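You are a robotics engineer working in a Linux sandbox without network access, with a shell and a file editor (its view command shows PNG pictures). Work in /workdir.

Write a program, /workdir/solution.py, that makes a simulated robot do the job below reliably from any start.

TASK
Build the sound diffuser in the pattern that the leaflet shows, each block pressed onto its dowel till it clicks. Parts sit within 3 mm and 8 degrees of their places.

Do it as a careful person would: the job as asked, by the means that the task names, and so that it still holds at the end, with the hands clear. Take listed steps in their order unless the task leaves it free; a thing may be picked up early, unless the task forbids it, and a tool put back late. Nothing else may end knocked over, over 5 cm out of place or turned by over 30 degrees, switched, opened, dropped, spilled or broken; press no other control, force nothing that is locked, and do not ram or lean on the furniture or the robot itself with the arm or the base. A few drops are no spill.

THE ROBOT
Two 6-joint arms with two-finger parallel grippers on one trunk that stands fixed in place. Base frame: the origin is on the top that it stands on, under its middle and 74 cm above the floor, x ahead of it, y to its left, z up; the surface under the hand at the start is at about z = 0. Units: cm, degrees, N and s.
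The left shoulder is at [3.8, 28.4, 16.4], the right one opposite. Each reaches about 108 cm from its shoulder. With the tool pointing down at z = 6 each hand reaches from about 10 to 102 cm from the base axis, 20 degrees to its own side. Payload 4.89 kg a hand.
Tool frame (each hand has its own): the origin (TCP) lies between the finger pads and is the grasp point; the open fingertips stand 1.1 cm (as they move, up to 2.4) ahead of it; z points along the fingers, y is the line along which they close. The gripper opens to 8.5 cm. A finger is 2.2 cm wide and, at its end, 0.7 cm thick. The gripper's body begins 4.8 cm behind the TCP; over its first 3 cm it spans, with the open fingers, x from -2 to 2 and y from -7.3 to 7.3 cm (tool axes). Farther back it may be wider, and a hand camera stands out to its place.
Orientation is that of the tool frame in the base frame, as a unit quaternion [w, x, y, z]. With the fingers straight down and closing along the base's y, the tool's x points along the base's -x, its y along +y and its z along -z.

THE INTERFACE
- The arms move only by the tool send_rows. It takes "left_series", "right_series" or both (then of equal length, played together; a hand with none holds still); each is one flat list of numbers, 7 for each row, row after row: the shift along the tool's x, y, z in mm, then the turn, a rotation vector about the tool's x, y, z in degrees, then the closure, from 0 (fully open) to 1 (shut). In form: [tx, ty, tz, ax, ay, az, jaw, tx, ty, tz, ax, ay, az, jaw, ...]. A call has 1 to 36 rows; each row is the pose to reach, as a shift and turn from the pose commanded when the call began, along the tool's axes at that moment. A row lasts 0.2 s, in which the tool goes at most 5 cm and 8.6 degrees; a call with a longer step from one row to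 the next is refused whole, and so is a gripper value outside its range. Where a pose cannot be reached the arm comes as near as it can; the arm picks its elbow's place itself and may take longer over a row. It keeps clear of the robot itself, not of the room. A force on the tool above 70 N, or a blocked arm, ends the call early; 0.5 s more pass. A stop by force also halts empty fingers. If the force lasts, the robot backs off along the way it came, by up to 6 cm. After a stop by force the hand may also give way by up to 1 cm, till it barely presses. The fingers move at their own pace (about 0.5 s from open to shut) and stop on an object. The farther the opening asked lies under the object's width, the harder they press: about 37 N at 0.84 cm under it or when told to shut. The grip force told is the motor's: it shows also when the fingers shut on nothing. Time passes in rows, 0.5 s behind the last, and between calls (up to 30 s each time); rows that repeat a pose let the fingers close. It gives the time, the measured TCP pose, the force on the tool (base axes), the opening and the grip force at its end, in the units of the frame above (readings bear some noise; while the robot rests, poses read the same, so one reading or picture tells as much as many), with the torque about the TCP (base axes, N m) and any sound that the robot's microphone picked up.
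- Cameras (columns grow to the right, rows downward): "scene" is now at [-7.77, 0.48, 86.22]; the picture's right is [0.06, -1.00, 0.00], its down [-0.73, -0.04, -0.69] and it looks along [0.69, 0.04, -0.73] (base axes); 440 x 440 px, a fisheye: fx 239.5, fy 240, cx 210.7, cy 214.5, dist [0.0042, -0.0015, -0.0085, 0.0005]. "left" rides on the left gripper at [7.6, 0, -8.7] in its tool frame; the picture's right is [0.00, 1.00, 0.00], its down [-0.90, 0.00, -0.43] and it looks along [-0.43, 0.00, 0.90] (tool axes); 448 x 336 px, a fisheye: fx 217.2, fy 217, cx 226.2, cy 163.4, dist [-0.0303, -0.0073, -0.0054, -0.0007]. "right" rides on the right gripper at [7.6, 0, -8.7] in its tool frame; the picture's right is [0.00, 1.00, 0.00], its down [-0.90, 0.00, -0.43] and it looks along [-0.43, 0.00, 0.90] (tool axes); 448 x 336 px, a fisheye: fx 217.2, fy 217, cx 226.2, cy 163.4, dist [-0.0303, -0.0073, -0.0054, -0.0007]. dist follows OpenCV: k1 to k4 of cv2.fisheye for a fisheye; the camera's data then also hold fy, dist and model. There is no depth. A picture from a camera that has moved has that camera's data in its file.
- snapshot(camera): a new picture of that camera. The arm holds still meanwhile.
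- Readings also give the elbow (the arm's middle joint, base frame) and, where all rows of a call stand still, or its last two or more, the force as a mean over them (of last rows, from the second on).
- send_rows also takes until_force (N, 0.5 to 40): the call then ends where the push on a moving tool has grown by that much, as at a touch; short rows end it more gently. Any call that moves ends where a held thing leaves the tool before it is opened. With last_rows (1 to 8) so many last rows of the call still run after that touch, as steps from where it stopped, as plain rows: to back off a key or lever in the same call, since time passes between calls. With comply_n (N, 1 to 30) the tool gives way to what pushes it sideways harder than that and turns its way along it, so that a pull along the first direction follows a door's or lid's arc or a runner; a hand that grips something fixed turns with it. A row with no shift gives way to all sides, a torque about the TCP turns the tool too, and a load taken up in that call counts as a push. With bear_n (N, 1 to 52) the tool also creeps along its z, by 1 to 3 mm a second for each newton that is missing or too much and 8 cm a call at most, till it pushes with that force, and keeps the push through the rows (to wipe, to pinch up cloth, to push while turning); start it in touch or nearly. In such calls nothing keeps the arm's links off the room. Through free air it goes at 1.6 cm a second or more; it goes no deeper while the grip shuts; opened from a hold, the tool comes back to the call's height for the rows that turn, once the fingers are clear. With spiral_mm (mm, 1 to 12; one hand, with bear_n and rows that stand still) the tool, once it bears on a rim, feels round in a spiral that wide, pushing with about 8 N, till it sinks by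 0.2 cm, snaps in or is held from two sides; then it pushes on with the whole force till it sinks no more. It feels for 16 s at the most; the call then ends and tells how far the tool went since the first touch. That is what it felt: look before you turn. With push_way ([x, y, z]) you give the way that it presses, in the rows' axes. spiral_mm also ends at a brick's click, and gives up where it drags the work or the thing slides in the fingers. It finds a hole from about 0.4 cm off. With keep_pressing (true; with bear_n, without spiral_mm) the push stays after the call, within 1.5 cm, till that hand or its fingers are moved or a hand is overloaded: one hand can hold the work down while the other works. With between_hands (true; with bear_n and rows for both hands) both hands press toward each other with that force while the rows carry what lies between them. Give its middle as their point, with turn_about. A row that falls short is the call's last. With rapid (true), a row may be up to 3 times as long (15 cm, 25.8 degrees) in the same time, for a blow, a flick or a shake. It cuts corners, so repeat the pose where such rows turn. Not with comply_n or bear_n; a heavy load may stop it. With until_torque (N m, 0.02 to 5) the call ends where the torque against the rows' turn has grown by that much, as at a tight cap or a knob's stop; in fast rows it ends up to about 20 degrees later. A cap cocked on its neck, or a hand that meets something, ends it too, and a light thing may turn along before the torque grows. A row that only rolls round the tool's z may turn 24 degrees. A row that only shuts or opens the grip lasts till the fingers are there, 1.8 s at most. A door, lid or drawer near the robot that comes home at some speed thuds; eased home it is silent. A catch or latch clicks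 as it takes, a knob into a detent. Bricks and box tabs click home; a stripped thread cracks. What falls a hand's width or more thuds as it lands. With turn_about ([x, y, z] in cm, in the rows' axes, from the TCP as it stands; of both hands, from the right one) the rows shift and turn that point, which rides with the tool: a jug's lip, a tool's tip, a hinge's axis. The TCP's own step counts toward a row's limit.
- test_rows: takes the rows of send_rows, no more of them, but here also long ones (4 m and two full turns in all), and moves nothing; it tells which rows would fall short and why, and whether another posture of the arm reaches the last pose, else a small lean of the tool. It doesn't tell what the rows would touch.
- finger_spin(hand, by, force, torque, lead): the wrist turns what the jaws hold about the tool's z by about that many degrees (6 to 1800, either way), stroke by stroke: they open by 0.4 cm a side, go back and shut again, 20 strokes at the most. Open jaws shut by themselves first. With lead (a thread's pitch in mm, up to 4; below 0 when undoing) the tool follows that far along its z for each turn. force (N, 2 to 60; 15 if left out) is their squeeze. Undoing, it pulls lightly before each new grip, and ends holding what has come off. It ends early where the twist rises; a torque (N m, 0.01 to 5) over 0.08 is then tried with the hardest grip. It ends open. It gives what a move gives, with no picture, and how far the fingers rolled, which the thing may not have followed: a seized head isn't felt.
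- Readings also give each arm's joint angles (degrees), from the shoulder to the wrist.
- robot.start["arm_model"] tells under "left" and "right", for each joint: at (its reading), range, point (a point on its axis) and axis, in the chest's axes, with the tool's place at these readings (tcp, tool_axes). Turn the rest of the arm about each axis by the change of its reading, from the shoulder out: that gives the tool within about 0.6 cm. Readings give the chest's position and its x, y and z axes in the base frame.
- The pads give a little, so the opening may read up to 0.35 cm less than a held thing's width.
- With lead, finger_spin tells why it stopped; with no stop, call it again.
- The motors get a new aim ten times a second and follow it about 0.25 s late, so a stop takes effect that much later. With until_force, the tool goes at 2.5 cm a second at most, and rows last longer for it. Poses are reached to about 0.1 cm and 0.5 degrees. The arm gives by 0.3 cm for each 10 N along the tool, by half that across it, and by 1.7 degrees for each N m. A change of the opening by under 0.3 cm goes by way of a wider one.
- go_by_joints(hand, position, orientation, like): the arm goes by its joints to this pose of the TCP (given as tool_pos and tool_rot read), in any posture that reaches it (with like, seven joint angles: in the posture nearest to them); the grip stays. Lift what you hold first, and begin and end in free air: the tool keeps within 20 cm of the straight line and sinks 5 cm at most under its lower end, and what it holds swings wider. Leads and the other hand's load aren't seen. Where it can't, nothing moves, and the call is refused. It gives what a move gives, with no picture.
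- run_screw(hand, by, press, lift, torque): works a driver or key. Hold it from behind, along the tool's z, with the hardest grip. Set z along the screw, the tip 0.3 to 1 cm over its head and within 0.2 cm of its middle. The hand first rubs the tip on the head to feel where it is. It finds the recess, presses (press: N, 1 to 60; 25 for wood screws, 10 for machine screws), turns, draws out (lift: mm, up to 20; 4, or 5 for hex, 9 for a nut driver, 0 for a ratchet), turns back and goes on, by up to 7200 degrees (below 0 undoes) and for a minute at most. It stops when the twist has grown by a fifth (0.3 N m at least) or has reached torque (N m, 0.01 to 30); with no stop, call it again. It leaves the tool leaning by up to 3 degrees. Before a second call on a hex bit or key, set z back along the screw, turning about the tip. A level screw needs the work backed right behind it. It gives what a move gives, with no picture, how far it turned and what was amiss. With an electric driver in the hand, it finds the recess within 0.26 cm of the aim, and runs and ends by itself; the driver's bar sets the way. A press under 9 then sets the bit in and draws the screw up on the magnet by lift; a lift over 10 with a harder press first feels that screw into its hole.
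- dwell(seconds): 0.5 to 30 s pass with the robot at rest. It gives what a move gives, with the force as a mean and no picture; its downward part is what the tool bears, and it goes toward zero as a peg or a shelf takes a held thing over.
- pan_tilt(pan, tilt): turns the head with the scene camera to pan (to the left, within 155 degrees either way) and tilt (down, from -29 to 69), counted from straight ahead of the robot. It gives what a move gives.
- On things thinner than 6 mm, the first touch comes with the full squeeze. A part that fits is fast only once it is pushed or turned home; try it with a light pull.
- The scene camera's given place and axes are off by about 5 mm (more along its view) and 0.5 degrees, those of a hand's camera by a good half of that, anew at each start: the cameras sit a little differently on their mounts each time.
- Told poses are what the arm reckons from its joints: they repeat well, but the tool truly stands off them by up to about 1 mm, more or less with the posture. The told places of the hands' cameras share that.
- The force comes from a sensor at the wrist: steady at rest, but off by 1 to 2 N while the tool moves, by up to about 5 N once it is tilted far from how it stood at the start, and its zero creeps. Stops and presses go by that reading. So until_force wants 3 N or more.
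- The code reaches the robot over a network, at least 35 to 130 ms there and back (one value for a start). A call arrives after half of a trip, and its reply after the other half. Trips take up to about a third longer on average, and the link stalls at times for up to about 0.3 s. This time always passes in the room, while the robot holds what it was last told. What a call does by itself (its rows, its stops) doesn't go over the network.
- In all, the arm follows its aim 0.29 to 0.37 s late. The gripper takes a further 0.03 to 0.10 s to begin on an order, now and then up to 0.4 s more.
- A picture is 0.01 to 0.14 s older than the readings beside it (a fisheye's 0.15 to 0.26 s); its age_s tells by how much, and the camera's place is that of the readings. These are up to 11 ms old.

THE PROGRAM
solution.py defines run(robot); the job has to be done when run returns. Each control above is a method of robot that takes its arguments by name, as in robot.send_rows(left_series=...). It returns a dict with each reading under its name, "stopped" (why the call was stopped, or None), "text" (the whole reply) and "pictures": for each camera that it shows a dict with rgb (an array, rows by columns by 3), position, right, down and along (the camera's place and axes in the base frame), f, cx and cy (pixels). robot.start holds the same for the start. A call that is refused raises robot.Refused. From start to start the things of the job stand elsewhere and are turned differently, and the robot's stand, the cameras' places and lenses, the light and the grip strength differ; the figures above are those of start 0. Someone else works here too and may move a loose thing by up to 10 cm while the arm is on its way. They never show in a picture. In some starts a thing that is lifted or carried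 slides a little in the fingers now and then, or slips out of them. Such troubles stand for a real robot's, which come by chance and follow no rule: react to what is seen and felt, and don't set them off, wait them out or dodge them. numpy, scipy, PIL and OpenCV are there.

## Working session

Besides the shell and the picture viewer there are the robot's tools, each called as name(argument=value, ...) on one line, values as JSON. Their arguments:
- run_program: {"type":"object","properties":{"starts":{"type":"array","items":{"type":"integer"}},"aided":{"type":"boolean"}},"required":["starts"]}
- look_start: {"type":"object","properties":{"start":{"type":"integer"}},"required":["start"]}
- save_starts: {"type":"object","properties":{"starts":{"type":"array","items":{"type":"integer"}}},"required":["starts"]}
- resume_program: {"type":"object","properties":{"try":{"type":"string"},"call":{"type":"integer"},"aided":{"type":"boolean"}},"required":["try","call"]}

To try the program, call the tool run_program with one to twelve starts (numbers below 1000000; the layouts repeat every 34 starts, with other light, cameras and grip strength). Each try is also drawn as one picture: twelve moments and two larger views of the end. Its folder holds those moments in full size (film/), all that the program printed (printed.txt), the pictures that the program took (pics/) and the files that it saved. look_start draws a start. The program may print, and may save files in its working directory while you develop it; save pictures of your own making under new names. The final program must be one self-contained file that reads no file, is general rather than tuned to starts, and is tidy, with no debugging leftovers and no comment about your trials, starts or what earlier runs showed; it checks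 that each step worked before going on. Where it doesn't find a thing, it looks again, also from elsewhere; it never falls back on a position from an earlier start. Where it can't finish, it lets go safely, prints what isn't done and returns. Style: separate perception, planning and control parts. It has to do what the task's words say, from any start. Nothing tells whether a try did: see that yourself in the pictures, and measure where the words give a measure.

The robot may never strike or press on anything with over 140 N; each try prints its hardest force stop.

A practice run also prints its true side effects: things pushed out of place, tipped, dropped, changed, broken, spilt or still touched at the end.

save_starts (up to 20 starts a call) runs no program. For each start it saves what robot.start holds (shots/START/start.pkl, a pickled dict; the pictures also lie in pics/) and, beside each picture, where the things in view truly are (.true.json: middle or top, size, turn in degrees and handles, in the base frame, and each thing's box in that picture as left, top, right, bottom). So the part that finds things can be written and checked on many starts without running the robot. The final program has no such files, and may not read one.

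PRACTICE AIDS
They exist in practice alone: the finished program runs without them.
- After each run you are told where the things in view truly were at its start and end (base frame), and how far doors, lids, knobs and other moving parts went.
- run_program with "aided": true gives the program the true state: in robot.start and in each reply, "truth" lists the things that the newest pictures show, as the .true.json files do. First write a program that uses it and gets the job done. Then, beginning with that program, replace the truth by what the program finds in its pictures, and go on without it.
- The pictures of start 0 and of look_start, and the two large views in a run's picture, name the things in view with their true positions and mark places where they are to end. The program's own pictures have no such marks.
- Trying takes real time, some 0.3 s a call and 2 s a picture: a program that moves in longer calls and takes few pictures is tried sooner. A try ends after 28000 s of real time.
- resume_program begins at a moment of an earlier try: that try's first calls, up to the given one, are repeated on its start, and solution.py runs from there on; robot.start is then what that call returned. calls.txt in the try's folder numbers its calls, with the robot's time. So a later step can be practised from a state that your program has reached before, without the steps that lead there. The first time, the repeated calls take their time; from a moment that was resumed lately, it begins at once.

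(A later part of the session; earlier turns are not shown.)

run_program(starts=[103,108,109,110,111,112,113,114,115,116,117,118])

```text
start 103: the program ran to its end; ended at 537 s after 250 calls; force stops 0; side effects: none; picture: runs/031_start103/film.png
truly, at the start (base frame, cm): diffuser frame middle [23.7, -7.4, 1.6], turned 41.0 degrees; diffuser block middle [32.6, 26.9, 2.6], turned 60.0 degrees; diffuser block middle [37.8, -35.2, 2.6], turned 1.0 degrees; diffuser block middle [26.9, 38.3, 2.1], turned -3.0 degrees; diffuser block middle [40.1, 27.2, 5.1], turned 56.0 degrees; diffuser block middle [26.6, 19.7, 5.1], turned -175.0 degrees; diffuser block middle [29.5, -27.0, 3.9], turned 31.0 degrees; diffuser block middle [45.4, 2.5, 2.3], turned 3.0 degrees; diffuser block middle [42.6, -27.2, 6.4], turned 131.0 degrees; diffuser block middle [19.5, 14.0, 6.4], turned -95.0 degrees; diffuser block middle [44.6, -39.7, 6.4], turned 125.0 degrees; diffuser leaflet middle [62.5, -10.6, 13.3], turned -91.0 degrees; block board middle [33.5, 22.5, 0.6], turned -90.0 degrees; block board middle [32.9, -38.8, 0.6], turned -92.0 degrees
truly, at the end (base frame, cm): diffuser frame middle [23.7, -7.4, 1.6], turned 41.0 degrees; diffuser block middle [22.9, -10.1, 3.5], turned 41.0 degrees; diffuser block middle [23.4, -3.5, 3.5], turned 131.0 degrees; diffuser block middle [22.4, -16.8, 3.5], turned -139.0 degrees; diffuser block middle [17.1, -47.3, 3.9], turned 153.0 degrees; diffuser block middle [40.1, 27.2, 5.1], turned 56.0 degrees; diffuser block middle [12.1, -30.4, 2.3], turned 59.0 degrees; diffuser block middle [26.6, 19.7, 5.1], turned -175.0 degrees; diffuser block middle [30.0, -4.0, 4.8], turned 41.0 degrees; diffuser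 block middle [29.6, -10.6, 4.8], turned -49.0 degrees; diffuser block middle [42.6, -27.2, 6.4], turned 131.0 degrees; diffuser block middle [38.5, 14.0, 6.4], turned -90.0 degrees; diffuser block middle [44.6, -39.7, 6.4], turned 125.0 degrees
truly, parts that move: film viewer take-up reel turns from 0 (shut) to 360 (open) degrees: 0 at the start, 0 to 0 on the way, 0 at the end

start 108: the program ran to its end; ended at 795 s after 390 calls; force stops 0; side effects: none; picture: runs/031_start108/film.png
truly, at the start (base frame, cm): diffuser frame middle [28.0, -3.4, 1.6], turned -164.0 degrees; diffuser block middle [30.2, 15.2, 2.6], turned -100.0 degrees; diffuser block middle [46.8, -8.0, 1.5], turned -113.0 degrees; diffuser block middle [43.1, 14.7, 2.6], turned 4.0 degrees; diffuser block middle [35.7, -21.3, 3.9], turned -178.0 degrees; diffuser block middle [26.4, 38.6, 5.1], turned 81.0 degrees; diffuser block middle [16.2, -29.6, 2.3], turned -73.0 degrees; diffuser block middle [37.1, 49.3, 2.3], turned -66.0 degrees; diffuser block middle [42.9, -29.7, 3.9], turned 41.0 degrees; diffuser block middle [51.3, 42.7, 3.6], turned 149.0 degrees; diffuser block middle [60.6, -31.9, 2.3], turned 1.0 degrees; diffuser block middle [27.8, 26.0, 6.4], turned 73.0 degrees; diffuser block middle [18.8, -35.3, 5.3], turned -77.0 degrees; block board middle [38.5, -33.5, 0.6], turned -90.0 degrees; diffuser leaflet middle [67.3, -3.1, 13.3], turned -93.0 degrees; block board middle [38.5, 27.5, 0.6], turned -90.0 degrees
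truly, at the end (base frame, cm): diffuser frame middle [28.0, -3.4, 1.6], turned -163.0 degrees; diffuser block middle [26.6, -7.1, 3.5], turned -73.0 degrees; diffuser block middle [29.8, -1.2, 3.5], turned -73.0 degrees; diffuser block middle [32.9, 4.7, 3.5], turned 16.0 degrees; diffuser block middle [35.6, -4.3, 4.8], turned -163.0 degrees; diffuser block middle [28.4, 3.3, 6.0], turned 17.0 degrees; diffuser block middle [25.3, -2.6, 6.0], turned 107.0 degrees; diffuser block middle [22.1, -8.4, 6.0], turned -73.0 degrees; diffuser block middle [23.9, 1.9, 4.8], turned -163.0 degrees; diffuser block middle [20.8, -3.9, 4.8], turned 17.0 degrees; diffuser block middle [31.1, -5.7, 7.3], turned 107.0 degrees; diffuser block middle [34.3, 0.2, 7.3], turned 16.0 degrees; diffuser block middle [19.4, 0.6, 7.3], turned -73.0 degrees
truly, parts that move: film viewer take-up reel turns from 0 (shut) to 360 (open) degrees: 0 at the start, 0 to 0 on the way, 0 at the end

start 109: the program ran to its end; ended at 1238 s after 617 calls; force stops 0; side effects: none; picture: runs/031_start109/film.png
truly, at the start (base frame, cm): diffuser frame middle [39.2, -3.8, 1.6], turned -89.0 degrees; diffuser block middle [31.6, 20.4, 2.6], turned -12.0 degrees; diffuser block middle [24.4, -38.6, 2.6], turned -176.0 degrees; diffuser block middle [45.1, 11.3, 2.0], turned -96.0 degrees; diffuser block middle [50.3, -46.7, 3.9], turned 115.0 degrees; diffuser block middle [23.5, 9.7, 2.8], turned 152.0 degrees; diffuser block middle [60.1, -27.4, 2.3], turned -72.0 degrees; diffuser block middle [35.7, 31.4, 5.1], turned 122.0 degrees; diffuser block middle [35.3, -45.2, 3.9], turned 51.0 degrees; diffuser block middle [45.9, 30.7, 3.9], turned 84.0 degrees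; diffuser block middle [31.8, -16.2, 4.5], turned -89.0 degrees; diffuser block middle [54.6, 49.7, 2.3], turned -32.0 degrees; diffuser block middle [44.3, -27.5, 6.4], turned 157.0 degrees; diffuser leaflet middle [65.7, 2.0, 13.3], turned -92.0 degrees; block board middle [38.5, -33.5, 0.6], turned -90.0 degrees; block board middle [38.3, 27.6, 0.6], turned -91.0 degrees
truly, at the end (base frame, cm): diffuser frame middle [39.0, -3.8, 1.6], turned -89.0 degrees; diffuser block middle [32.6, 3.1, 3.5], turned -89.0 degrees; diffuser block middle [37.4, -1.5, 3.5], turned -89.0 degrees; diffuser block middle [42.2, -6.1, 3.5], turned -89.0 degrees; diffuser block middle [42.0, 3.3, 4.8], turned -89.0 degrees; diffuser block middle [42.3, -10.8, 6.0], turned 1.0 degrees; diffuser block middle [37.5, -6.2, 6.0], turned 1.0 degrees; diffuser block middle [32.7, -1.6, 6.0], turned 91.0 degrees; diffuser block middle [32.8, -6.3, 4.8], turned 1.0 degrees; diffuser block middle [37.6, -10.9, 4.8], turned 1.0 degrees; diffuser block middle [42.1, -1.4, 7.3], turned -89.0 degrees; diffuser block middle [32.9, -11.0, 7.3], turned -179.0 degrees; diffuser block middle [37.3, 3.2, 7.3], turned 91.0 degrees
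truly, parts that move: film viewer take-up reel turns from 0 (shut) to 360 (open) degrees: 0 at the start, 0 to 0 on the way, 0 at the end; gear table second top drawer slides from 0 (shut) to 400 (open) mm: 0 at the start, 0 to 0 on the way, 0 at the end

start 110: the program ran to its end; ended at 625 s after 312 calls; force stops 0; side effects: none; picture: runs/031_start110/film.png
truly, at the start (base frame, cm): diffuser frame middle [37.8, 1.3, 1.6], turned 100.0 degrees; diffuser block middle [57.0, 40.9, 1.5], turned 5.0 degrees; diffuser block middle [27.5, -15.8, 2.6], turned -131.0 degrees; diffuser block middle [21.5, -1.1, 1.5], turned -21.0 degrees; diffuser block middle [19.1, -34.5, 2.8], turned -113.0 degrees; diffuser block middle [37.2, 30.7, 5.1], turned -150.0 degrees; diffuser block middle [20.2, -7.7, 4.0], turned 96.0 degrees; diffuser block middle [35.6, 22.3, 5.1], turned -105.0 degrees; diffuser block middle [29.8, -44.0, 3.5], turned 53.0 degrees; diffuser block middle [47.4, 45.9, 3.9], turned 20.0 degrees; diffuser block middle [48.6, -36.1, 6.4], turned -158.0 degrees; diffuser block middle [46.3, 24.2, 6.4], turned 47.0 degrees; diffuser block middle [28.9, -34.0, 6.4], turned 21.0 degrees; diffuser leaflet middle [66.3, -1.1, 13.3], turned -89.0 degrees; block board middle [38.5, 32.5, 0.6], turned -90.0 degrees; block board middle [38.5, -28.5, 0.6], turned -90.0 degrees
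truly, at the end (base frame, cm): diffuser frame middle [37.7, 1.3, 1.6], turned 100.0 degrees; diffuser block middle [39.7, -0.7, 3.5], turned -80.0 degrees; diffuser block middle [45.1, -4.5, 3.5], turned -170.0 degrees; diffuser block middle [34.2, 3.1, 3.5], turned 10.0 degrees; diffuser block middle [38.0, 8.5, 4.8], turned 100.0 degrees; diffuser block middle [44.3, 0.1, 6.0], turned -170.0 degrees; diffuser block middle [33.4, 7.7, 6.0], turned -170.0 degrees; diffuser block middle [38.8, 3.9, 6.0], turned -80.0 degrees; diffuser block middle [35.8, -6.2, 4.8], turned 100.0 degrees; diffuser block middle [43.5, 4.7, 4.8], turned 10.0 degrees; diffuser block middle [35.0, -1.5, 7.3], turned 10.0 degrees; diffuser block middle [42.7, 9.4, 7.3], turned 10.0 degrees; diffuser block middle [40.5, -5.3, 7.3], turned -80.0 degrees
truly, parts that move: film viewer take-up reel turns from 0 (shut) to 360 (open) degrees: 0 at the start, 0 to 0 on the way, 0 at the end

start 111: the program ran to its end; ended at 729 s after 358 calls; force stops 0; side effects: none; picture: runs/031_start111/film.png
truly, at the start (base frame, cm): diffuser frame middle [37.4, -2.5, 1.6], turned -92.0 degrees; diffuser block middle [42.7, 43.9, 2.1], turned 167.0 degrees; diffuser block middle [38.5, -18.6, 2.4], turned 30.0 degrees; diffuser block middle [19.4, 38.3, 2.1], turned -41.0 degrees; diffuser block middle [23.2, -37.3, 3.9], turned 74.0 degrees; diffuser block middle [32.8, 38.3, 5.1], turned 176.0 degrees; diffuser block middle [31.4, -53.5, 2.3], turned -67.0 degrees; diffuser block middle [21.8, -5.2, 4.0], turned 142.0 degrees; diffuser block middle [19.9, -24.3, 3.2], turned -70.0 degrees; diffuser block middle [28.5, 25.0, 3.9], turned 48.0 degrees; diffuser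 block middle [47.9, -42.2, 6.4], turned 147.0 degrees; diffuser block middle [44.0, 28.9, 6.4], turned 150.0 degrees; diffuser block middle [61.6, -29.6, 2.3], turned 1.0 degrees; diffuser leaflet middle [66.7, 7.7, 13.3], turned -92.0 degrees; block board middle [36.3, 29.0, 0.6], turned -100.0 degrees; block board middle [38.5, -33.5, 0.6], turned -90.0 degrees
truly, at the end (base frame, cm): diffuser frame middle [37.1, -2.4, 1.6], turned -92.0 degrees; diffuser block middle [31.1, 4.8, 3.5], turned 178.0 degrees; diffuser block middle [40.2, -4.9, 3.5], turned 88.0 degrees; diffuser block middle [35.6, 0.0, 3.5], turned -2.0 degrees; diffuser block middle [35.3, -9.4, 4.8], turned 178.0 degrees; diffuser block middle [30.9, 0.1, 6.0], turned 88.0 degrees; diffuser block middle [35.5, -4.7, 6.0], turned 88.0 degrees; diffuser block middle [40.0, -9.6, 6.0], turned 88.0 degrees; diffuser block middle [30.8, -4.6, 4.8], turned -2.0 degrees; diffuser block middle [40.5, 4.5, 4.8], turned 88.0 degrees; diffuser block middle [40.3, -0.2, 7.3], turned -92.0 degrees; diffuser block middle [35.8, 4.7, 7.3], turned 178.0 degrees; diffuser block middle [30.6, -9.3, 7.3], turned 88.0 degrees
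truly, parts that move: film viewer take-up reel turns from 0 (shut) to 360 (open) degrees: 0 at the start, 0 to 0 on the way, 0 at the end

start 112: the program ran to its end; ended at 621 s after 312 calls; force stops 0; side effects: none; picture: runs/031_start112/film.png
truly, at the start (base frame, cm): diffuser frame middle [41.3, 7.0, 1.6], turned -78.0 degrees; diffuser block middle [27.8, 32.4, 2.6], turned 116.0 degrees; diffuser block middle [32.2, -37.0, 2.4], turned -138.0 degrees; diffuser block middle [21.5, 17.9, 1.5], turned -101.0 degrees; diffuser block middle [37.5, -15.2, 3.9], turned -53.0 degrees; diffuser block middle [55.5, 32.0, 4.1], turned -104.0 degrees; diffuser block middle [28.3, -20.5, 5.1], turned 108.0 degrees; diffuser block middle [45.5, 25.1, 5.1], turned 80.0 degrees; diffuser block middle [28.2, -11.5, 3.9], turned 39.0 degrees; diffuser block middle [37.2, 39.8, 3.9], turned 180.0 degrees; diffuser block middle [36.7, -22.9, 6.4], turned 179.0 degrees; diffuser block middle [37.5, 26.2, 6.4], turned 50.0 degrees; diffuser block middle [51.5, -31.1, 6.4], turned -110.0 degrees; diffuser leaflet middle [67.8, 16.6, 13.3], turned -90.0 degrees; block board middle [35.9, 39.0, 0.6], turned -98.0 degrees; block board middle [36.9, -22.1, 0.6], turned -90.0 degrees
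truly, at the end (base frame, cm): diffuser frame middle [41.1, 6.9, 1.6], turned -78.0 degrees; diffuser block middle [39.1, 8.9, 3.5], turned 102.0 degrees; diffuser block middle [33.5, 12.5, 3.5], turned -168.0 degrees; diffuser block middle [44.7, 5.3, 3.5], turned -78.0 degrees; diffuser block middle [35.5, 3.3, 4.8], turned -78.0 degrees; diffuser block middle [40.1, 4.3, 6.0], turned -168.0 degrees; diffuser block middle [34.5, 7.9, 6.0], turned -168.0 degrees; diffuser block middle [45.7, 0.7, 6.0], turned 102.0 degrees; diffuser block middle [42.7, 14.5, 4.8], turned 102.0 degrees; diffuser block middle [41.1, -0.3, 4.8], turned -168.0 degrees; diffuser block middle [43.7, 9.9, 7.3], turned -78.0 degrees; diffuser block middle [38.1, 13.5, 7.3], turned 102.0 degrees; diffuser block middle [36.5, -1.3, 7.3], turned -168.0 degrees
truly, parts that move: film viewer take-up reel turns from 0 (shut) to 360 (open) degrees: 0 at the start, 0 to 0 on the way, 0 at the end

start 113: the program ran to its end; ended at 692 s after 338 calls; force stops 0; side effects: none; picture: runs/031_start113/film.png
truly, at the start (base frame, cm): diffuser frame middle [37.8, 7.7, 1.6], turned -26.0 degrees; diffuser block middle [32.9, 51.9, 2.6], turned -48.0 degrees; diffuser block middle [18.5, -30.4, 1.5], turned -64.0 degrees; diffuser block middle [54.6, 34.1, 2.1], turned -9.0 degrees; diffuser block middle [36.9, -17.6, 3.9], turned -5.0 degrees; diffuser block middle [45.8, -27.4, 5.1], turned 92.0 degrees; diffuser block middle [37.1, -24.8, 3.9], turned -136.0 degrees; diffuser block middle [28.1, 42.7, 3.9], turned 23.0 degrees; diffuser block middle [20.7, -10.9, 5.3], turned 90.0 degrees; diffuser block middle [37.4, 41.3, 6.4], turned 129.0 degrees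; diffuser block middle [49.4, -14.4, 6.4], turned -67.0 degrees; diffuser leaflet middle [66.5, 7.3, 13.3], turned -93.0 degrees; block board middle [37.6, 41.1, 0.6], turned -93.0 degrees; block board middle [38.5, -23.5, 0.6], turned -90.0 degrees
truly, at the end (base frame, cm): diffuser frame middle [37.6, 7.6, 1.6], turned -26.0 degrees; diffuser block middle [34.8, 7.3, 3.5], turned -116.0 degrees; diffuser block middle [28.5, 5.1, 3.5], turned -26.0 degrees; diffuser block middle [41.1, 9.4, 3.5], turned -26.0 degrees; diffuser block middle [32.7, 13.6, 4.8], turned 64.0 degrees; diffuser block middle [32.8, 3.1, 6.0], turned -26.0 degrees; diffuser block middle [45.4, 7.3, 6.0], turned 154.0 degrees; diffuser block middle [39.1, 5.2, 6.0], turned -26.0 degrees; diffuser block middle [37.0, 1.0, 4.8], turned -116.0 degrees; diffuser block middle [43.3, 3.1, 4.8], turned -26.0 degrees; diffuser block middle [30.6, 9.4, 7.3], turned -116.0 degrees; diffuser block middle [36.9, 11.5, 7.3], turned 154.0 degrees; diffuser block middle [41.2, -1.1, 7.3], turned -116.0 degrees
truly, parts that move: film viewer take-up reel turns from 0 (shut) to 360 (open) degrees: 0 at the start, 0 to 0 on the way, 0 at the end

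start 114: the program ran to its end; ended at 769 s after 392 calls; force stops 0; side effects: none; picture: runs/031_start114/film.png
truly, at the start (base frame, cm): diffuser frame middle [36.6, -4.4, 1.6], turned -174.0 degrees; diffuser block middle [13.6, 10.7, 1.5], turned 41.0 degrees; diffuser block middle [45.6, -43.4, 2.6], turned 0.0 degrees; diffuser block middle [24.6, 43.5, 2.1], turned -4.0 degrees; diffuser block middle [30.1, -35.0, 3.9], turned 115.0 degrees; diffuser block middle [21.8, 10.8, 4.6], turned 137.0 degrees; diffuser block middle [33.1, -50.7, 2.3], turned 128.0 degrees; diffuser block middle [36.7, 35.1, 5.1], turned 82.0 degrees; diffuser block middle [18.4, -32.3, 3.9], turned 99.0 degrees; diffuser block middle [25.1, 35.0, 3.9], turned 100.0 degrees; diffuser block middle [22.8, -21.1, 6.4], turned -138.0 degrees; diffuser block middle [51.8, 26.2, 5.3], turned -1.0 degrees; diffuser block middle [42.0, -22.4, 6.4], turned 124.0 degrees; diffuser leaflet middle [61.4, -1.2, 13.3], turned -92.0 degrees; block board middle [33.5, 27.5, 0.6], turned -90.0 degrees; block board middle [32.0, -31.8, 0.6], turned -87.0 degrees
truly, at the end (base frame, cm): diffuser frame middle [36.4, -4.3, 1.6], turned -174.0 degrees; diffuser block middle [42.7, 2.7, 3.5], turned 6.0 degrees; diffuser block middle [34.4, -7.6, 3.5], turned -84.0 degrees; diffuser block middle [43.7, -6.6, 4.8], turned -174.0 degrees; diffuser block middle [38.0, 2.2, 6.0], turned -174.0 degrees; diffuser block middle [33.8, -3.0, 6.0], turned -84.0 degrees; diffuser block middle [29.7, -8.1, 6.0], turned -84.0 degrees; diffuser block middle [33.3, 1.7, 4.8], turned -174.0 degrees; diffuser block middle [29.2, -3.5, 4.8], turned 97.0 degrees; diffuser block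 middle [28.7, 1.2, 7.3], turned -84.0 degrees; diffuser block middle [43.2, -2.0, 7.3], turned 6.0 degrees; diffuser block middle [39.0, -7.1, 7.3], turned -174.0 degrees
truly, parts that move: film viewer take-up reel turns from 0 (shut) to 360 (open) degrees: 0 at the start, 0 to 0 on the way, 0 at the end

start 115: the program ran to its end; ended at 690 s after 355 calls; force stops 0; side effects: none; picture: runs/031_start115/film.png
truly, at the start (base frame, cm): diffuser frame middle [32.9, 4.1, 1.6], turned 169.0 degrees; diffuser block middle [57.3, 40.4, 1.5], turned 169.0 degrees; diffuser block middle [57.4, -24.1, 1.5], turned -158.0 degrees; diffuser block middle [38.2, 22.6, 2.6], turned 131.0 degrees; diffuser block middle [28.4, -37.5, 3.9], turned -104.0 degrees; diffuser block middle [45.0, 29.2, 5.1], turned -134.0 degrees; diffuser block middle [49.1, -43.3, 2.3], turned -161.0 degrees; diffuser block middle [47.2, 52.3, 2.3], turned -95.0 degrees; diffuser block middle [49.7, -3.8, 2.8], turned -169.0 degrees; diffuser block middle [37.9, -34.7, 6.4], turned -175.0 degrees; diffuser block middle [23.0, 25.6, 6.4], turned -122.0 degrees; diffuser block middle [47.9, -19.4, 6.4], turned -153.0 degrees; diffuser leaflet middle [68.1, 5.0, 13.3], turned -90.0 degrees; block board middle [37.5, -24.6, 0.6], turned -87.0 degrees; block board middle [34.3, 36.6, 0.6], turned -105.0 degrees
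truly, at the end (base frame, cm): diffuser frame middle [32.8, 4.1, 1.6], turned 169.0 degrees; diffuser block middle [35.4, 5.2, 3.5], turned 169.0 degrees; diffuser block middle [29.9, 1.5, 3.5], turned -101.0 degrees; diffuser block middle [40.9, 8.9, 3.5], turned 79.0 degrees; diffuser block middle [26.2, 7.0, 4.8], turned 79.0 degrees; diffuser block middle [36.3, 9.8, 6.0], turned 79.0 degrees; diffuser block middle [25.3, 2.4, 6.0], turned 169.0 degrees; diffuser block middle [30.8, 6.1, 6.0], turned 79.0 degrees; diffuser block middle [39.1, -0.3, 4.8], turned 169.0 degrees; diffuser block middle [31.7, 10.7, 4.8], turned 79.0 degrees; diffuser block middle [40.0, 4.3, 7.3], turned 169.0 degrees; diffuser block middle [27.1, 11.6, 7.3], turned -101.0 degrees; diffuser block middle [34.5, 0.6, 7.3], turned 169.0 degrees
truly, parts that move: film viewer take-up reel turns from 0 (shut) to 360 (open) degrees: 0 at the start, 0 to 0 on the way, 0 at the end

start 116: the program ran to its end; ended at 704 s after 332 calls; force stops 0; side effects: none; picture: runs/031_start116/film.png
truly, at the start (base frame, cm): diffuser frame middle [36.9, -16.2, 1.6], turned -178.0 degrees; diffuser block middle [23.4, 14.7, 2.6], turned 162.0 degrees; diffuser block middle [34.2, -34.6, 2.6], turned 33.0 degrees; diffuser block middle [44.4, 26.9, 2.6], turned 12.0 degrees; diffuser block middle [18.6, -28.3, 2.8], turned 65.0 degrees; diffuser block middle [32.1, 11.6, 5.1], turned -33.0 degrees; diffuser block middle [57.7, -51.9, 4.0], turned -27.0 degrees; diffuser block middle [57.5, 26.7, 4.0], turned -114.0 degrees; diffuser block middle [43.0, -62.1, 2.3], turned 19.0 degrees; diffuser block middle [38.3, 2.0, 3.5], turned 125.0 degrees; diffuser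 block middle [47.1, -31.4, 6.4], turned -161.0 degrees; diffuser block middle [23.7, 25.5, 6.4], turned -26.0 degrees; diffuser block middle [36.7, -49.4, 6.4], turned 10.0 degrees; diffuser leaflet middle [65.6, -24.5, 13.3], turned -91.0 degrees; block board middle [38.5, -43.5, 0.6], turned -90.0 degrees; block board middle [37.6, 17.4, 0.6], turned -90.0 degrees
truly, at the end (base frame, cm): diffuser frame middle [36.7, -16.4, 1.6], turned -178.0 degrees; diffuser block middle [39.0, -14.7, 3.5], turned -178.0 degrees; diffuser block middle [34.5, -19.6, 3.5], turned -88.0 degrees; diffuser block middle [43.6, -9.9, 3.5], turned 2.0 degrees; diffuser block middle [29.6, -15.0, 4.8], turned 1.0 degrees; diffuser block middle [34.3, -14.9, 6.0], turned -88.0 degrees; diffuser block middle [29.8, -19.7, 6.0], turned 2.0 degrees; diffuser block middle [38.9, -10.0, 6.0], turned -178.0 degrees; diffuser block middle [43.9, -19.3, 4.8], turned 92.0 degrees; diffuser block middle [34.2, -10.2, 4.8], turned 92.0 degrees; diffuser block middle [43.7, -14.6, 7.3], turned -178.0 degrees; diffuser block middle [29.5, -10.3, 7.3], turned 2.0 degrees; diffuser block middle [39.2, -19.4, 7.3], turned 2.0 degrees
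truly, parts that move: film viewer take-up reel turns from 0 (shut) to 360 (open) degrees: 0 at the start, 0 to 0 on the way, 0 at the end; gear table second top drawer slides from 0 (shut) to 400 (open) mm: 0 at the start, 0 to 0 on the way, 0 at the end

start 117: the program ran to its end; ended at 748 s after 366 calls; force stops 0; side effects: none; picture: runs/031_start117/film.png
truly, at the start (base frame, cm): diffuser frame middle [31.4, -0.6, 1.6], turned -111.0 degrees; diffuser block middle [20.8, 19.9, 2.1], turned 15.0 degrees; diffuser block middle [50.4, -6.7, 1.5], turned 179.0 degrees; diffuser block middle [31.5, 36.9, 2.6], turned -151.0 degrees; diffuser block middle [26.0, -32.7, 3.9], turned -48.0 degrees; diffuser block middle [62.0, 30.6, 2.3], turned -99.0 degrees; diffuser block middle [32.5, -41.4, 5.1], turned 40.0 degrees; diffuser block middle [40.8, 35.2, 5.1], turned -150.0 degrees; diffuser block middle [36.1, -33.4, 3.9], turned 157.0 degrees; diffuser block middle [30.2, 23.7, 3.9], turned 78.0 degrees; diffuser block middle [57.6, -28.8, 5.3], turned -66.0 degrees; diffuser block middle [14.8, 29.9, 2.3], turned 96.0 degrees; diffuser block middle [48.4, -22.7, 6.4], turned 137.0 degrees; diffuser leaflet middle [67.1, -1.2, 13.3], turned -90.0 degrees; block board middle [38.5, 32.5, 0.6], turned -90.0 degrees; block board middle [38.1, -30.6, 0.6], turned -91.0 degrees
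truly, at the end (base frame, cm): diffuser frame middle [31.4, -0.9, 1.6], turned -111.0 degrees; diffuser block middle [28.0, 7.9, 3.5], turned 69.0 degrees; diffuser block middle [30.7, 1.8, 3.5], turned 159.0 degrees; diffuser block middle [33.4, -4.2, 3.5], turned 159.0 degrees; diffuser block middle [36.8, 4.5, 4.8], turned 69.0 degrees; diffuser block middle [29.1, -2.6, 6.0], turned -111.0 degrees; diffuser block middle [26.3, 3.5, 6.0], turned 69.0 degrees; diffuser block middle [31.8, -8.6, 6.0], turned 159.0 degrees; diffuser block middle [24.7, -0.9, 4.8], turned -111.0 degrees; diffuser block middle [27.4, -7.0, 4.8], turned -21.0 degrees; diffuser block middle [32.4, 6.2, 7.3], turned -21.0 degrees; diffuser block middle [23.0, -5.3, 7.3], turned -111.0 degrees; diffuser block middle [35.1, 0.2, 7.3], turned 159.0 degrees
truly, parts that move: film viewer take-up reel turns from 0 (shut) to 360 (open) degrees: 0 at the start, 0 to 0 on the way, 0 at the end

start 118: the program ran to its end; ended at 912 s after 450 calls; force stops 0; side effects: none; picture: runs/031_start118/film.png
truly, at the start (base frame, cm): diffuser frame middle [37.6, -6.6, 1.6], turned -91.0 degrees; diffuser block middle [27.6, 17.3, 2.6], turned -166.0 degrees; diffuser block middle [33.7, -29.6, 2.6], turned 95.0 degrees; diffuser block middle [19.3, 18.2, 1.5], turned 115.0 degrees; diffuser block middle [36.6, -43.2, 3.9], turned -56.0 degrees; diffuser block middle [44.2, 23.1, 5.1], turned -34.0 degrees; diffuser block middle [22.1, -17.0, 4.0], turned -20.0 degrees; diffuser block middle [46.3, 42.6, 2.3], turned -80.0 degrees; diffuser block middle [50.5, -49.3, 3.9], turned -151.0 degrees; diffuser block middle [20.3, 27.1, 3.3], turned 70.0 degrees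; diffuser block middle [33.2, -19.6, 4.0], turned -91.0 degrees; diffuser block middle [34.3, 9.4, 6.4], turned -180.0 degrees; diffuser block middle [63.3, -31.2, 2.3], turned 13.0 degrees; block board middle [38.5, 22.5, 0.6], turned -90.0 degrees; diffuser leaflet middle [65.2, -6.4, 13.3], turned -89.0 degrees; block board middle [38.5, -38.5, 0.6], turned -90.0 degrees
truly, at the end (base frame, cm): diffuser frame middle [37.5, -6.6, 1.6], turned -92.0 degrees; diffuser block middle [36.0, -4.2, 3.5], turned -92.0 degrees; diffuser block middle [40.5, -9.1, 3.5], turned 88.0 degrees; diffuser block middle [31.4, 0.6, 3.5], turned 178.0 degrees; diffuser block middle [40.8, 0.3, 4.8], turned -2.0 degrees; diffuser block middle [31.3, -4.1, 6.0], turned -2.0 degrees; diffuser block middle [40.4, -13.8, 6.0], turned -92.0 degrees; diffuser block middle [35.8, -8.9, 6.0], turned -1.0 degrees; diffuser block middle [31.1, -8.8, 4.8], turned -1.0 degrees; diffuser block middle [35.7, -13.6, 4.8], turned 179.0 degrees; diffuser block middle [40.7, -4.4, 7.3], turned -91.0 degrees; diffuser block middle [36.1, 0.5, 7.3], turned -92.0 degrees; diffuser block middle [31.0, -13.5, 7.3], turned -91.0 degrees
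truly, parts that move: film viewer take-up reel turns from 0 (shut) to 360 (open) degrees: 0 at the start, 0 to 0 on the way, 0 at the end
```

```bash
cd /workdir && ./sm 031; cat runs/031_start103/printed.txt | tail -30
```

```text
== 031_start103
[180 p35] SHORT r [48.19 -24.8 44.17] [48.08, -24.32, 44.49] [5.7, -6.0, 0.0, 81.2, 75.6, 89.9, -27.0] t: 180.4
[183 p35] SHORT r [46.58 -39.01 57.01] [46.4, -38.42, 57.45] [-14.0, -4.9, 0.0, 59.3, 54.6, 90.4, 0.9] t: 182.8
[348 p47] The orange block has slipped out of the left hand.
[519 p68] Stopping: no orange block can be found or reached
[537 p68] Not done: the dowels at (row, column) [(0, 0), (0, 1), (0, 3), (1, 0), (1, 2), (2, 1), (2, 3)] have no block.
[537 p68] END placed 5 calls 184 real 893 cpu 51
== 031_start108
[794 p85] END placed 12 calls 307 real 1414 cpu 34
== 031_start109
[206 p38] The cream block has slipped out of the left hand.
[375 p55] The orange block has slipped out of the right hand.
[533 p71] SHORT r [48.54 -52.6 6.95] [48.64, -52.55, 7.89] [-9.1, 16.3, 0.0, 134.6, 160.6, 135.0, 77.5] t: 533.1
[534 p71] The orange block has slipped out of the right hand.
[597 p78] LOSE blue[35.61 31.36 5.1] t0 s1.04
[597 p78] the blue block isn't where it was
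[676 p87] The blue block has slipped out of the left hand.
[778 p98] The blue block has slipped out of the right hand.
[813 p103] the left arm can't make way
[1111 p129] The black block has slipped out of the left hand.
[1238 p142] END placed 12 calls 477 real 2383 cpu 53
== 031_start110
[197 p36] LOSE cream[57.07 40.82 1.5] t0 s0.79
[197 p36] the cream block wasn't grasped
[625 p69] END placed 12 calls 245 real 1096 cpu 28
== 031_start111
[162 p33] SHORT l [46.57 39.01 57.03] [46.07, 39.14, 57.05] [-15.5, -6.1, 0.0, 61.1, 55.6, 89.8, -0.4] t: 161.9
[728 p80] END placed 12 calls 280 real 1287 cpu 31
== 031_start112
[621 p73] END placed 12 calls 241 real 1100 cpu 31
== 031_start113
[353 p48] SHORT r [19.28 45.51 7.55] [19.75, 45.11, 8.51] [64.0, 54.5, 0.0, 55.5, 118.3, 59.3, -74.1] t: 353.3
[354 p48] SHORT r [19.28 45.51 7.55] [19.76, 45.11, 8.52] [64.0, 54.5, 0.0, 55.5, 118.3, 59.3, -74.1] t: 354.5
[356 p48] SHORT r [22.13 43.15 13.49] [22.61, 42.78, 14.42] [61.5, 49.3, 0.0, 55.9, 112.0, 59.0, -77.0] t: 356.2
[357 p48] LOSE blue[18.23 46.38 4.] t0 s1.05
[357 p48] the blue block wasn't grasped
[692 p75] END placed 12 calls 265 real 1227 cpu 30
== 031_start114
[189 p35] SHORT l [46.56 38.99 57.01] [46.05, 39.04, 56.95] [-15.3, -6.0, 0.0, 61.1, 55.4, 89.9, -0.5] t: 188.9
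[300 p45] SHORT r [18.73 -32.27 6.85] [19.31, -32.11, 8.97] [-7.5, -42.9, 0.0, 151.8, 94.6, 94.4, 164.6] t: 299.6
[301 p45] SHORT r [18.73 -32.27 6.85] [19.31, -32.11, 8.97] [-7.5, -42.9, 0.0, 151.8, 94.6, 94.4, 164.6] t: 300.6
[302 p45] SHORT r [20.52 -32. 13.61] [21.06, -31.82, 15.68] [-6.0, -42.0, 0.0, 141.4, 85.0, 94.0, 166.1] t: 302.3
[302 p45] the right hand didn't arrive: None
[357 p49] LOSE blue[36.68 35.11 5.1] t0 s0.97
[357 p49] the blue block isn't where it was
[484 p64] The blue block has slipped out of the right hand.
[627 p78] The black block has slipped out of the right hand.
[769 p91] END placed 12 calls 303 real 1426 cpu 36
== 031_start115
[250 p42] SHORT l [46.59 39.02 57.03] [47.08, 39.22, 56.8] [-15.1, -4.1, 0.0, 59.5, 54.7, 90.0, -0.5] t: 250.0
[690 p80] END placed 12 calls 277 real 1216 cpu 32
== 031_start116
[704 p73] END placed 12 calls 261 real 1261 cpu 31
== 031_start117
[748 p80] END placed 12 calls 288 real 1395 cpu 33
== 031_start118
[209 p39] The cream block has slipped out of the left hand.
[445 p58] LOSE blue[22.06 -17.14 4.] t0 s1.00
[445 p58] the blue block wasn't grasped
[856 p96] The black block has slipped out of the right hand.
[912 p102] END placed 12 calls 350 real 1637 cpu 41
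```

View /workdir/runs/031_start103/film.png

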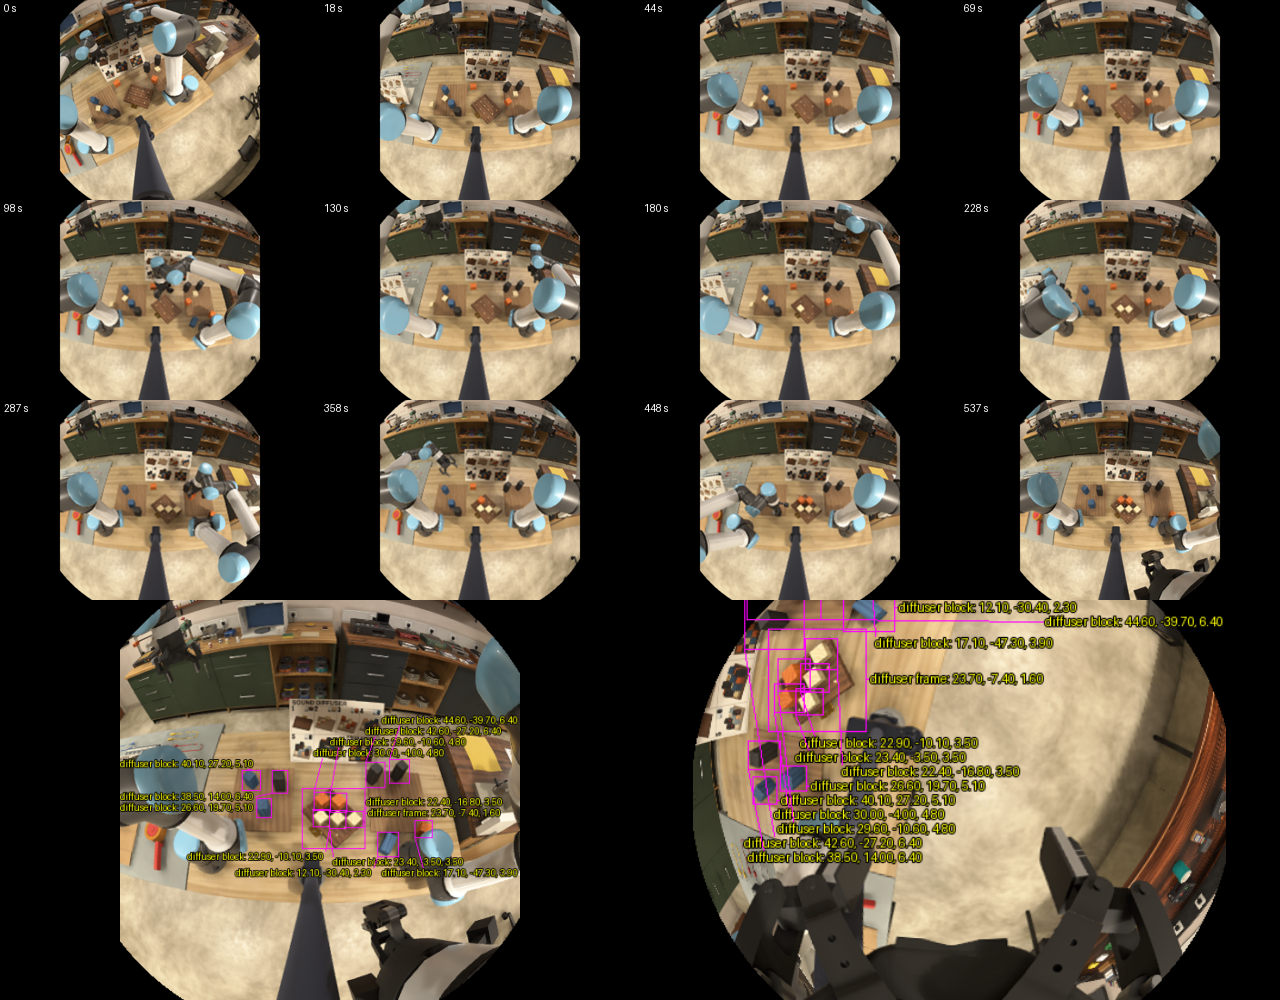

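```bash
cd /workdir && ./tl 031_start103 0 540 'xxxx' 200 | tail -120
```

```text
[18 p8] shoulders [blue[11.46 -31.02 1.97] t90 s0.79, blue[26.17 19.65 4.49] t0 s0.57, black[18.67 14.05 5.25] t0 s0.73] [((-170.0), (170.0)), ((-170.0), (170.0))]
[86 p27] look_at [25.21 -9. 2.] 25 3 of 3
[118 p30] look_at [25.21 -9. 2.] 25 3 of 3
[118 p30] add None {black: -1}
[118 p30] survey ((-68.5), (52.5)) [24.67 -8.58] 40.8 aoabecubabecubaoecubaoab [([-0.14, -0.07, -0.18]), ([0.39, 0.5 , -0.02]), ([0., 0., 0.])] 
[136 p32] look_at [28.68 -68.96 5.13] 26 2 of 2
[136 p32] pick (right, cream[37.82 -35.26 2.6] t0 s0.94, 7.4, tilt, 0, pitch, 0) 0.6s
[143 p33] hole cream 1 -0.057 t 0
[143 p33] tracked cream[37.74 -35.17 2.6] t0 s0.94 True 8
[143 p33] pick (right, cream[37.74 -35.17 2.6] t0 s0.94, 7.4, tilt, 0, pitch, 0) 0.5s
[155 p34] held cream 0.97 66 [0.09 0.12 -0.04] [-0.2 -0.06 0.08]
[162 p35] held cream 0.99 69 [0.12 0.02 -0.77] [0.01 0.62 -0.03]
[162 p35] frame (([-0.06, 0.02]), 0.01) 0.98
[170 p35] send r 12 p [23.59, -3.64, 5.99] F [0.6, -0.7, 0.7] w 4.49 17 (right hand): F by a snap
[170 p35] ERR r cream [0.04 0.02 0.11] spirals 0 pitch 1
[176 p35] PLACED (0, 2) cream 1
[176 p35] pick (left, cream[32.58 26.92 2.6] t0 s0.89, 7.4, tilt, 15, pitch, 15) 0.5s
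[180 p35] SHORT r [48.19 -24.8 44.17] [48.08, -24.32, 44.49] [5.7, -6.0, 0.0, 81.2, 75.6, 89.9, -27.0] t: 180.4
[183 p35] SHORT r [46.58 -39.01 57.01] [46.4, -38.42, 57.45] [-14.0, -4.9, 0.0, 59.3, 54.6, 90.4, 0.9] t: 182.8
[188 p36] hole cream 1 0.022 t 0
[188 p36] tracked cream[32.66 26.94 2.6] t0 s0.89 True 1
[188 p36] pick (left, cream[32.66 26.94 2.6] t0 s0.89, 7.4, tilt, 15, pitch, 15) 0.5s
[200 p37] held cream 1.0 55 [0.04 0.02 -0.04] [-0.08 0.2 -0.06]
[204 p38] held cream 1.0 56 [-0. 0. -0.03] [0.02 0.18 -0.11]
[204 p38] frame (([0.1 , -0.08]), 0.08) 0.95
[214 p38] send l 12 p [22.23, -10.7, 5.32] F [0.5, -0.5, 1.4] w 4.49 17 (left hand): F by as snap
[214 p38] ERR l cream [0.02 -0.03 0.12] spirals 0 pitch 15
[219 p38] PLACED (1, 1) cream 2
[219 p38] pick (left, cream[26.86 38.34 2.1] t18 s0.88, 7.4, tilt, 24, pitch, 15) 0.4s
[226 p39] hole cream 1 0.004 t 18
[226 p39] tracked cream[26.91 38.3 2.07] t18 s0.88 True 8
[226 p39] pick (left, cream[26.91 38.3 2.07] t18 s0.88, 7.4, tilt, 24, pitch, 15) 0.3s
[237 p40] held cream 0.92 69 [0. 0.01 0.03] [-0.05 -0.16 0.08]
[247 p41] held cream 0.93 69 [-0.15 -0.01 -0.02] [-0.03 -0.01 -0.01]
[247 p41] frame (([0.03, -0.01]), 0.07) 0.91
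[256 p41] send l 12 p [22.13, -17.0, 5.15] F [0.8, -0.8, 2.0] w 4.49 17 (left hand): F by as snap
[256 p41] ERR l cream [0. -0.07 0.08] spirals 0 pitch 15
[262 p41] PLACED (2, 0) cream 3
[262 p41] pick (right, orange[29.46 -27. 3.85] t0 s0.96, 7.4, tilt, 0, pitch, 0) 0.3s
[275 p42] hole orange 1 0.054 t 0
[275 p42] tracked orange[29.34 -26.88 3.85] t0 s0.96 True 1
[275 p42] pick (right, orange[29.34 -26.88 3.85] t0 s0.96, 7.4, tilt, 0, pitch, 0) 0.3s
[287 p43] held orange 1.0 87 [0.16 0.16 -0.12] [-0.27 -0.47 -0.17]
[290 p44] held orange 0.99 87 [-0.05 0.02 0.05] [-0.16 -0.1 0.1]
[290 p44] frame (([-0.09, 0.17]), -0.11) 0.94
[299 p44] send r 12 p [29.97, -4.07, 6.93] F [0.9, -0.3, 0.8] w 4.49 16 (right hand): F by a snap
[299 p44] ERR r orange [-0.01 0.03 0.07] spirals 0 pitch 1
[305 p44] PLACED (1, 3) orange 4
[305 p44] pick (right, orange[17.09 -47.33 3.85] t0 s0.69, 7.4, tilt, 32, pitch, 32) 0.3s
[316 p45] tracked orange[14.52 -45.91 2.25] t90 s0.69 False 1
[316 p45] pick (left, orange[45.4 2.55 2.25] t90 s0.99, 7.4, tilt, 45, pitch, 45) 0.1s
[316 p45] pick (left, orange[45.4 2.55 2.25] t90 s0.99, 7.4, tilt, 45, pitch, 45) 0.2s
[326 p46] look_at [45.56 -0.8 2.25] 19 1 of 1
[326 p46] hole orange -1 0.096 t 90
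[326 p46] tracked orange[45.39 2.58 2.25] t90 s0.99 True 8
[326 p46] pick (left, orange[45.39 2.58 2.25] t90 s0.99, 7.4, tilt, 45, pitch, 45) 0.1s
[337 p47] tracked orange[45.41 2.57 2.25] t90 s0.99 True 9
[337 p47] pick (left, orange[45.41 2.57 2.25] t90 s0.99, 7.4, tilt, 45, pitch, 45) 0.1s
[348 p47] send l p [45.49, 1.19, 13.7] F [1.8, -0.5, 1.6] w 0.0 7 (left hand): the held thing left the tool; the commanded pose is now the measured one None
[348 p47] PRINT Trying again: the left hand didnt arrive: stopped in row 7 (left hand): the held thing left the tool; the commanded pose is now the measured one
[348 p47] PRINT The orange block has slipped out of the left hand.
[364 p50] look_at [45.44 2.51 3.] 36 3 of 3
[364 p50] frame (([0.21, -0.19]), -0.01) 0.87
[364 p50] add [45.44 2.51 3.] {}
[364 p50] pick (right, orange[45.47 2.79 2.25] t90 s1.02, 7.4, tilt, 45, pitch, 45) 0.2s
[369 p51] look_at [45.5 -0.56 2.25] 19 1 of 1
[369 p51] hole orange -1 0.056 t 90
[369 p51] tracked orange[45.48 2.81 2.25] t90 s1.02 True 4
[369 p51] pick (left, orange[45.48 2.81 2.25] t90 s1.02, 7.4, tilt, 45, pitch, 45) 0.2s
[371 p52] hole orange 1 -0.054 t 90
[371 p52] tracked orange[45.47 2.8 2.25] t90 s1.02 True 5
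[371 p52] pick (left, orange[45.47 2.8 2.25] t90 s1.02, 7.4, tilt, 45, pitch, 45) 0.2s
[382 p53] held orange 0.98 49 [0.01 -0.05 -0.25] [0.18 0.03 -0.08]
[382 p53] set_down (([43.88, 4.77, 4.33]), 45) 0.1s
[388 p54] held orange 0.98 47 [0.02 -0.02 0.05] [0.06 0.04 -0.03]
[388 p54] set_down (([43.85, 4.77, 4.28]), 45) 0.1s
[393 p54] send l 4 p [43.82, 4.73, 4.23] F [-2.5, -0.2, 0.5] w 4.49 15 (left hand): F by as None
[399 p54] pick (left, orange[43.47 3.96 2.75] t0 s1.02, 7.4, tilt, 0, pitch, 0) 0.2s
[403 p55] hole orange 1 0.049 t 0
[403 p55] tracked orange[43.47 4.06 2.75] t0 s1.02 True 1
[403 p55] pick (left, orange[43.47 4.06 2.75] t0 s1.02, 7.4, tilt, 0, pitch, 0) 0.2s
[414 p56] held orange 0.98 86 [0.04 -0.09 -0.15] [0.06 -0.43 0.1]
[418 p57] held orange 0.94 86 [-0.07 0.04 0.02] [-0. -0.02 -0.16]
[418 p57] frame (([0.01, -0.15]), 0.04) 0.94
[428 p57] send l 12 p [29.58, -10.56, 6.95] F [0.0, -0.5, 1.8] w 4.49 17 (left hand): F by as snap
[428 p57] ERR l orange [-0.02 -0.02 0.12] spirals 0 pitch 0
[434 p57] PLACED (2, 2) orange 5
[434 p57] pick (left, black[19.52 14.01 6.35] t0 s0.98, 7.4, tilt, 0, pitch, 0) 1.1s
[438 p58] hole black 1 0.01 t 0
[438 p58] tracked black[19.48 14.03 6.35] t0 s0.98 True 8
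[438 p58] pick (left, black[19.48 14.03 6.35] t0 s0.98, 7.4, tilt, 0, pitch, 0) 1.0s
[450 p59] held black 0.98 98 [0.06 -0.09 -0.14] [0.22 -0.38 0.15]
[450 p59] set_down (([38.39, 13.97, 11.18]), 0) 0.1s
[454 p60] held black 1.0 102 [0.03 -0.02 0.06] [-0.05 0. -0.06]
[454 p60] set_down (([38.38, 13.95, 11.12]), 0) 0.1s
[459 p60] send l 4 p [38.37, 13.98, 11.0] F [-0.6, -0.4, 1.2] w 4.49 15 (left hand): F by as None
[465 p60] pick None 0.9s
[478 p62] look_at [14.52 -45.91 2.25] 26 2 of 2
[487 p64] look_at [12.09 -30.39 2.25] 26 2 of 2
[487 p64] pick None 9.5s
[508 p66] look_at [17.03 -47.23 3.85] 26 2 of 2
[519 p68] look_at [12.07 -30.22 2.25] 26 2 of 2
[519 p68] pick None 10.4s
[519 p68] PRINT Stopping: no orange block can be found or reached
[537 p68] PRINT Not done: the dowels at (row, column) [(0, 0), (0, 1), (0, 3), (1, 0), (1, 2), (2, 1), (2, 3)] have no block.
[537 p68] END placed 5 calls 184 real 893 cpu 51
```

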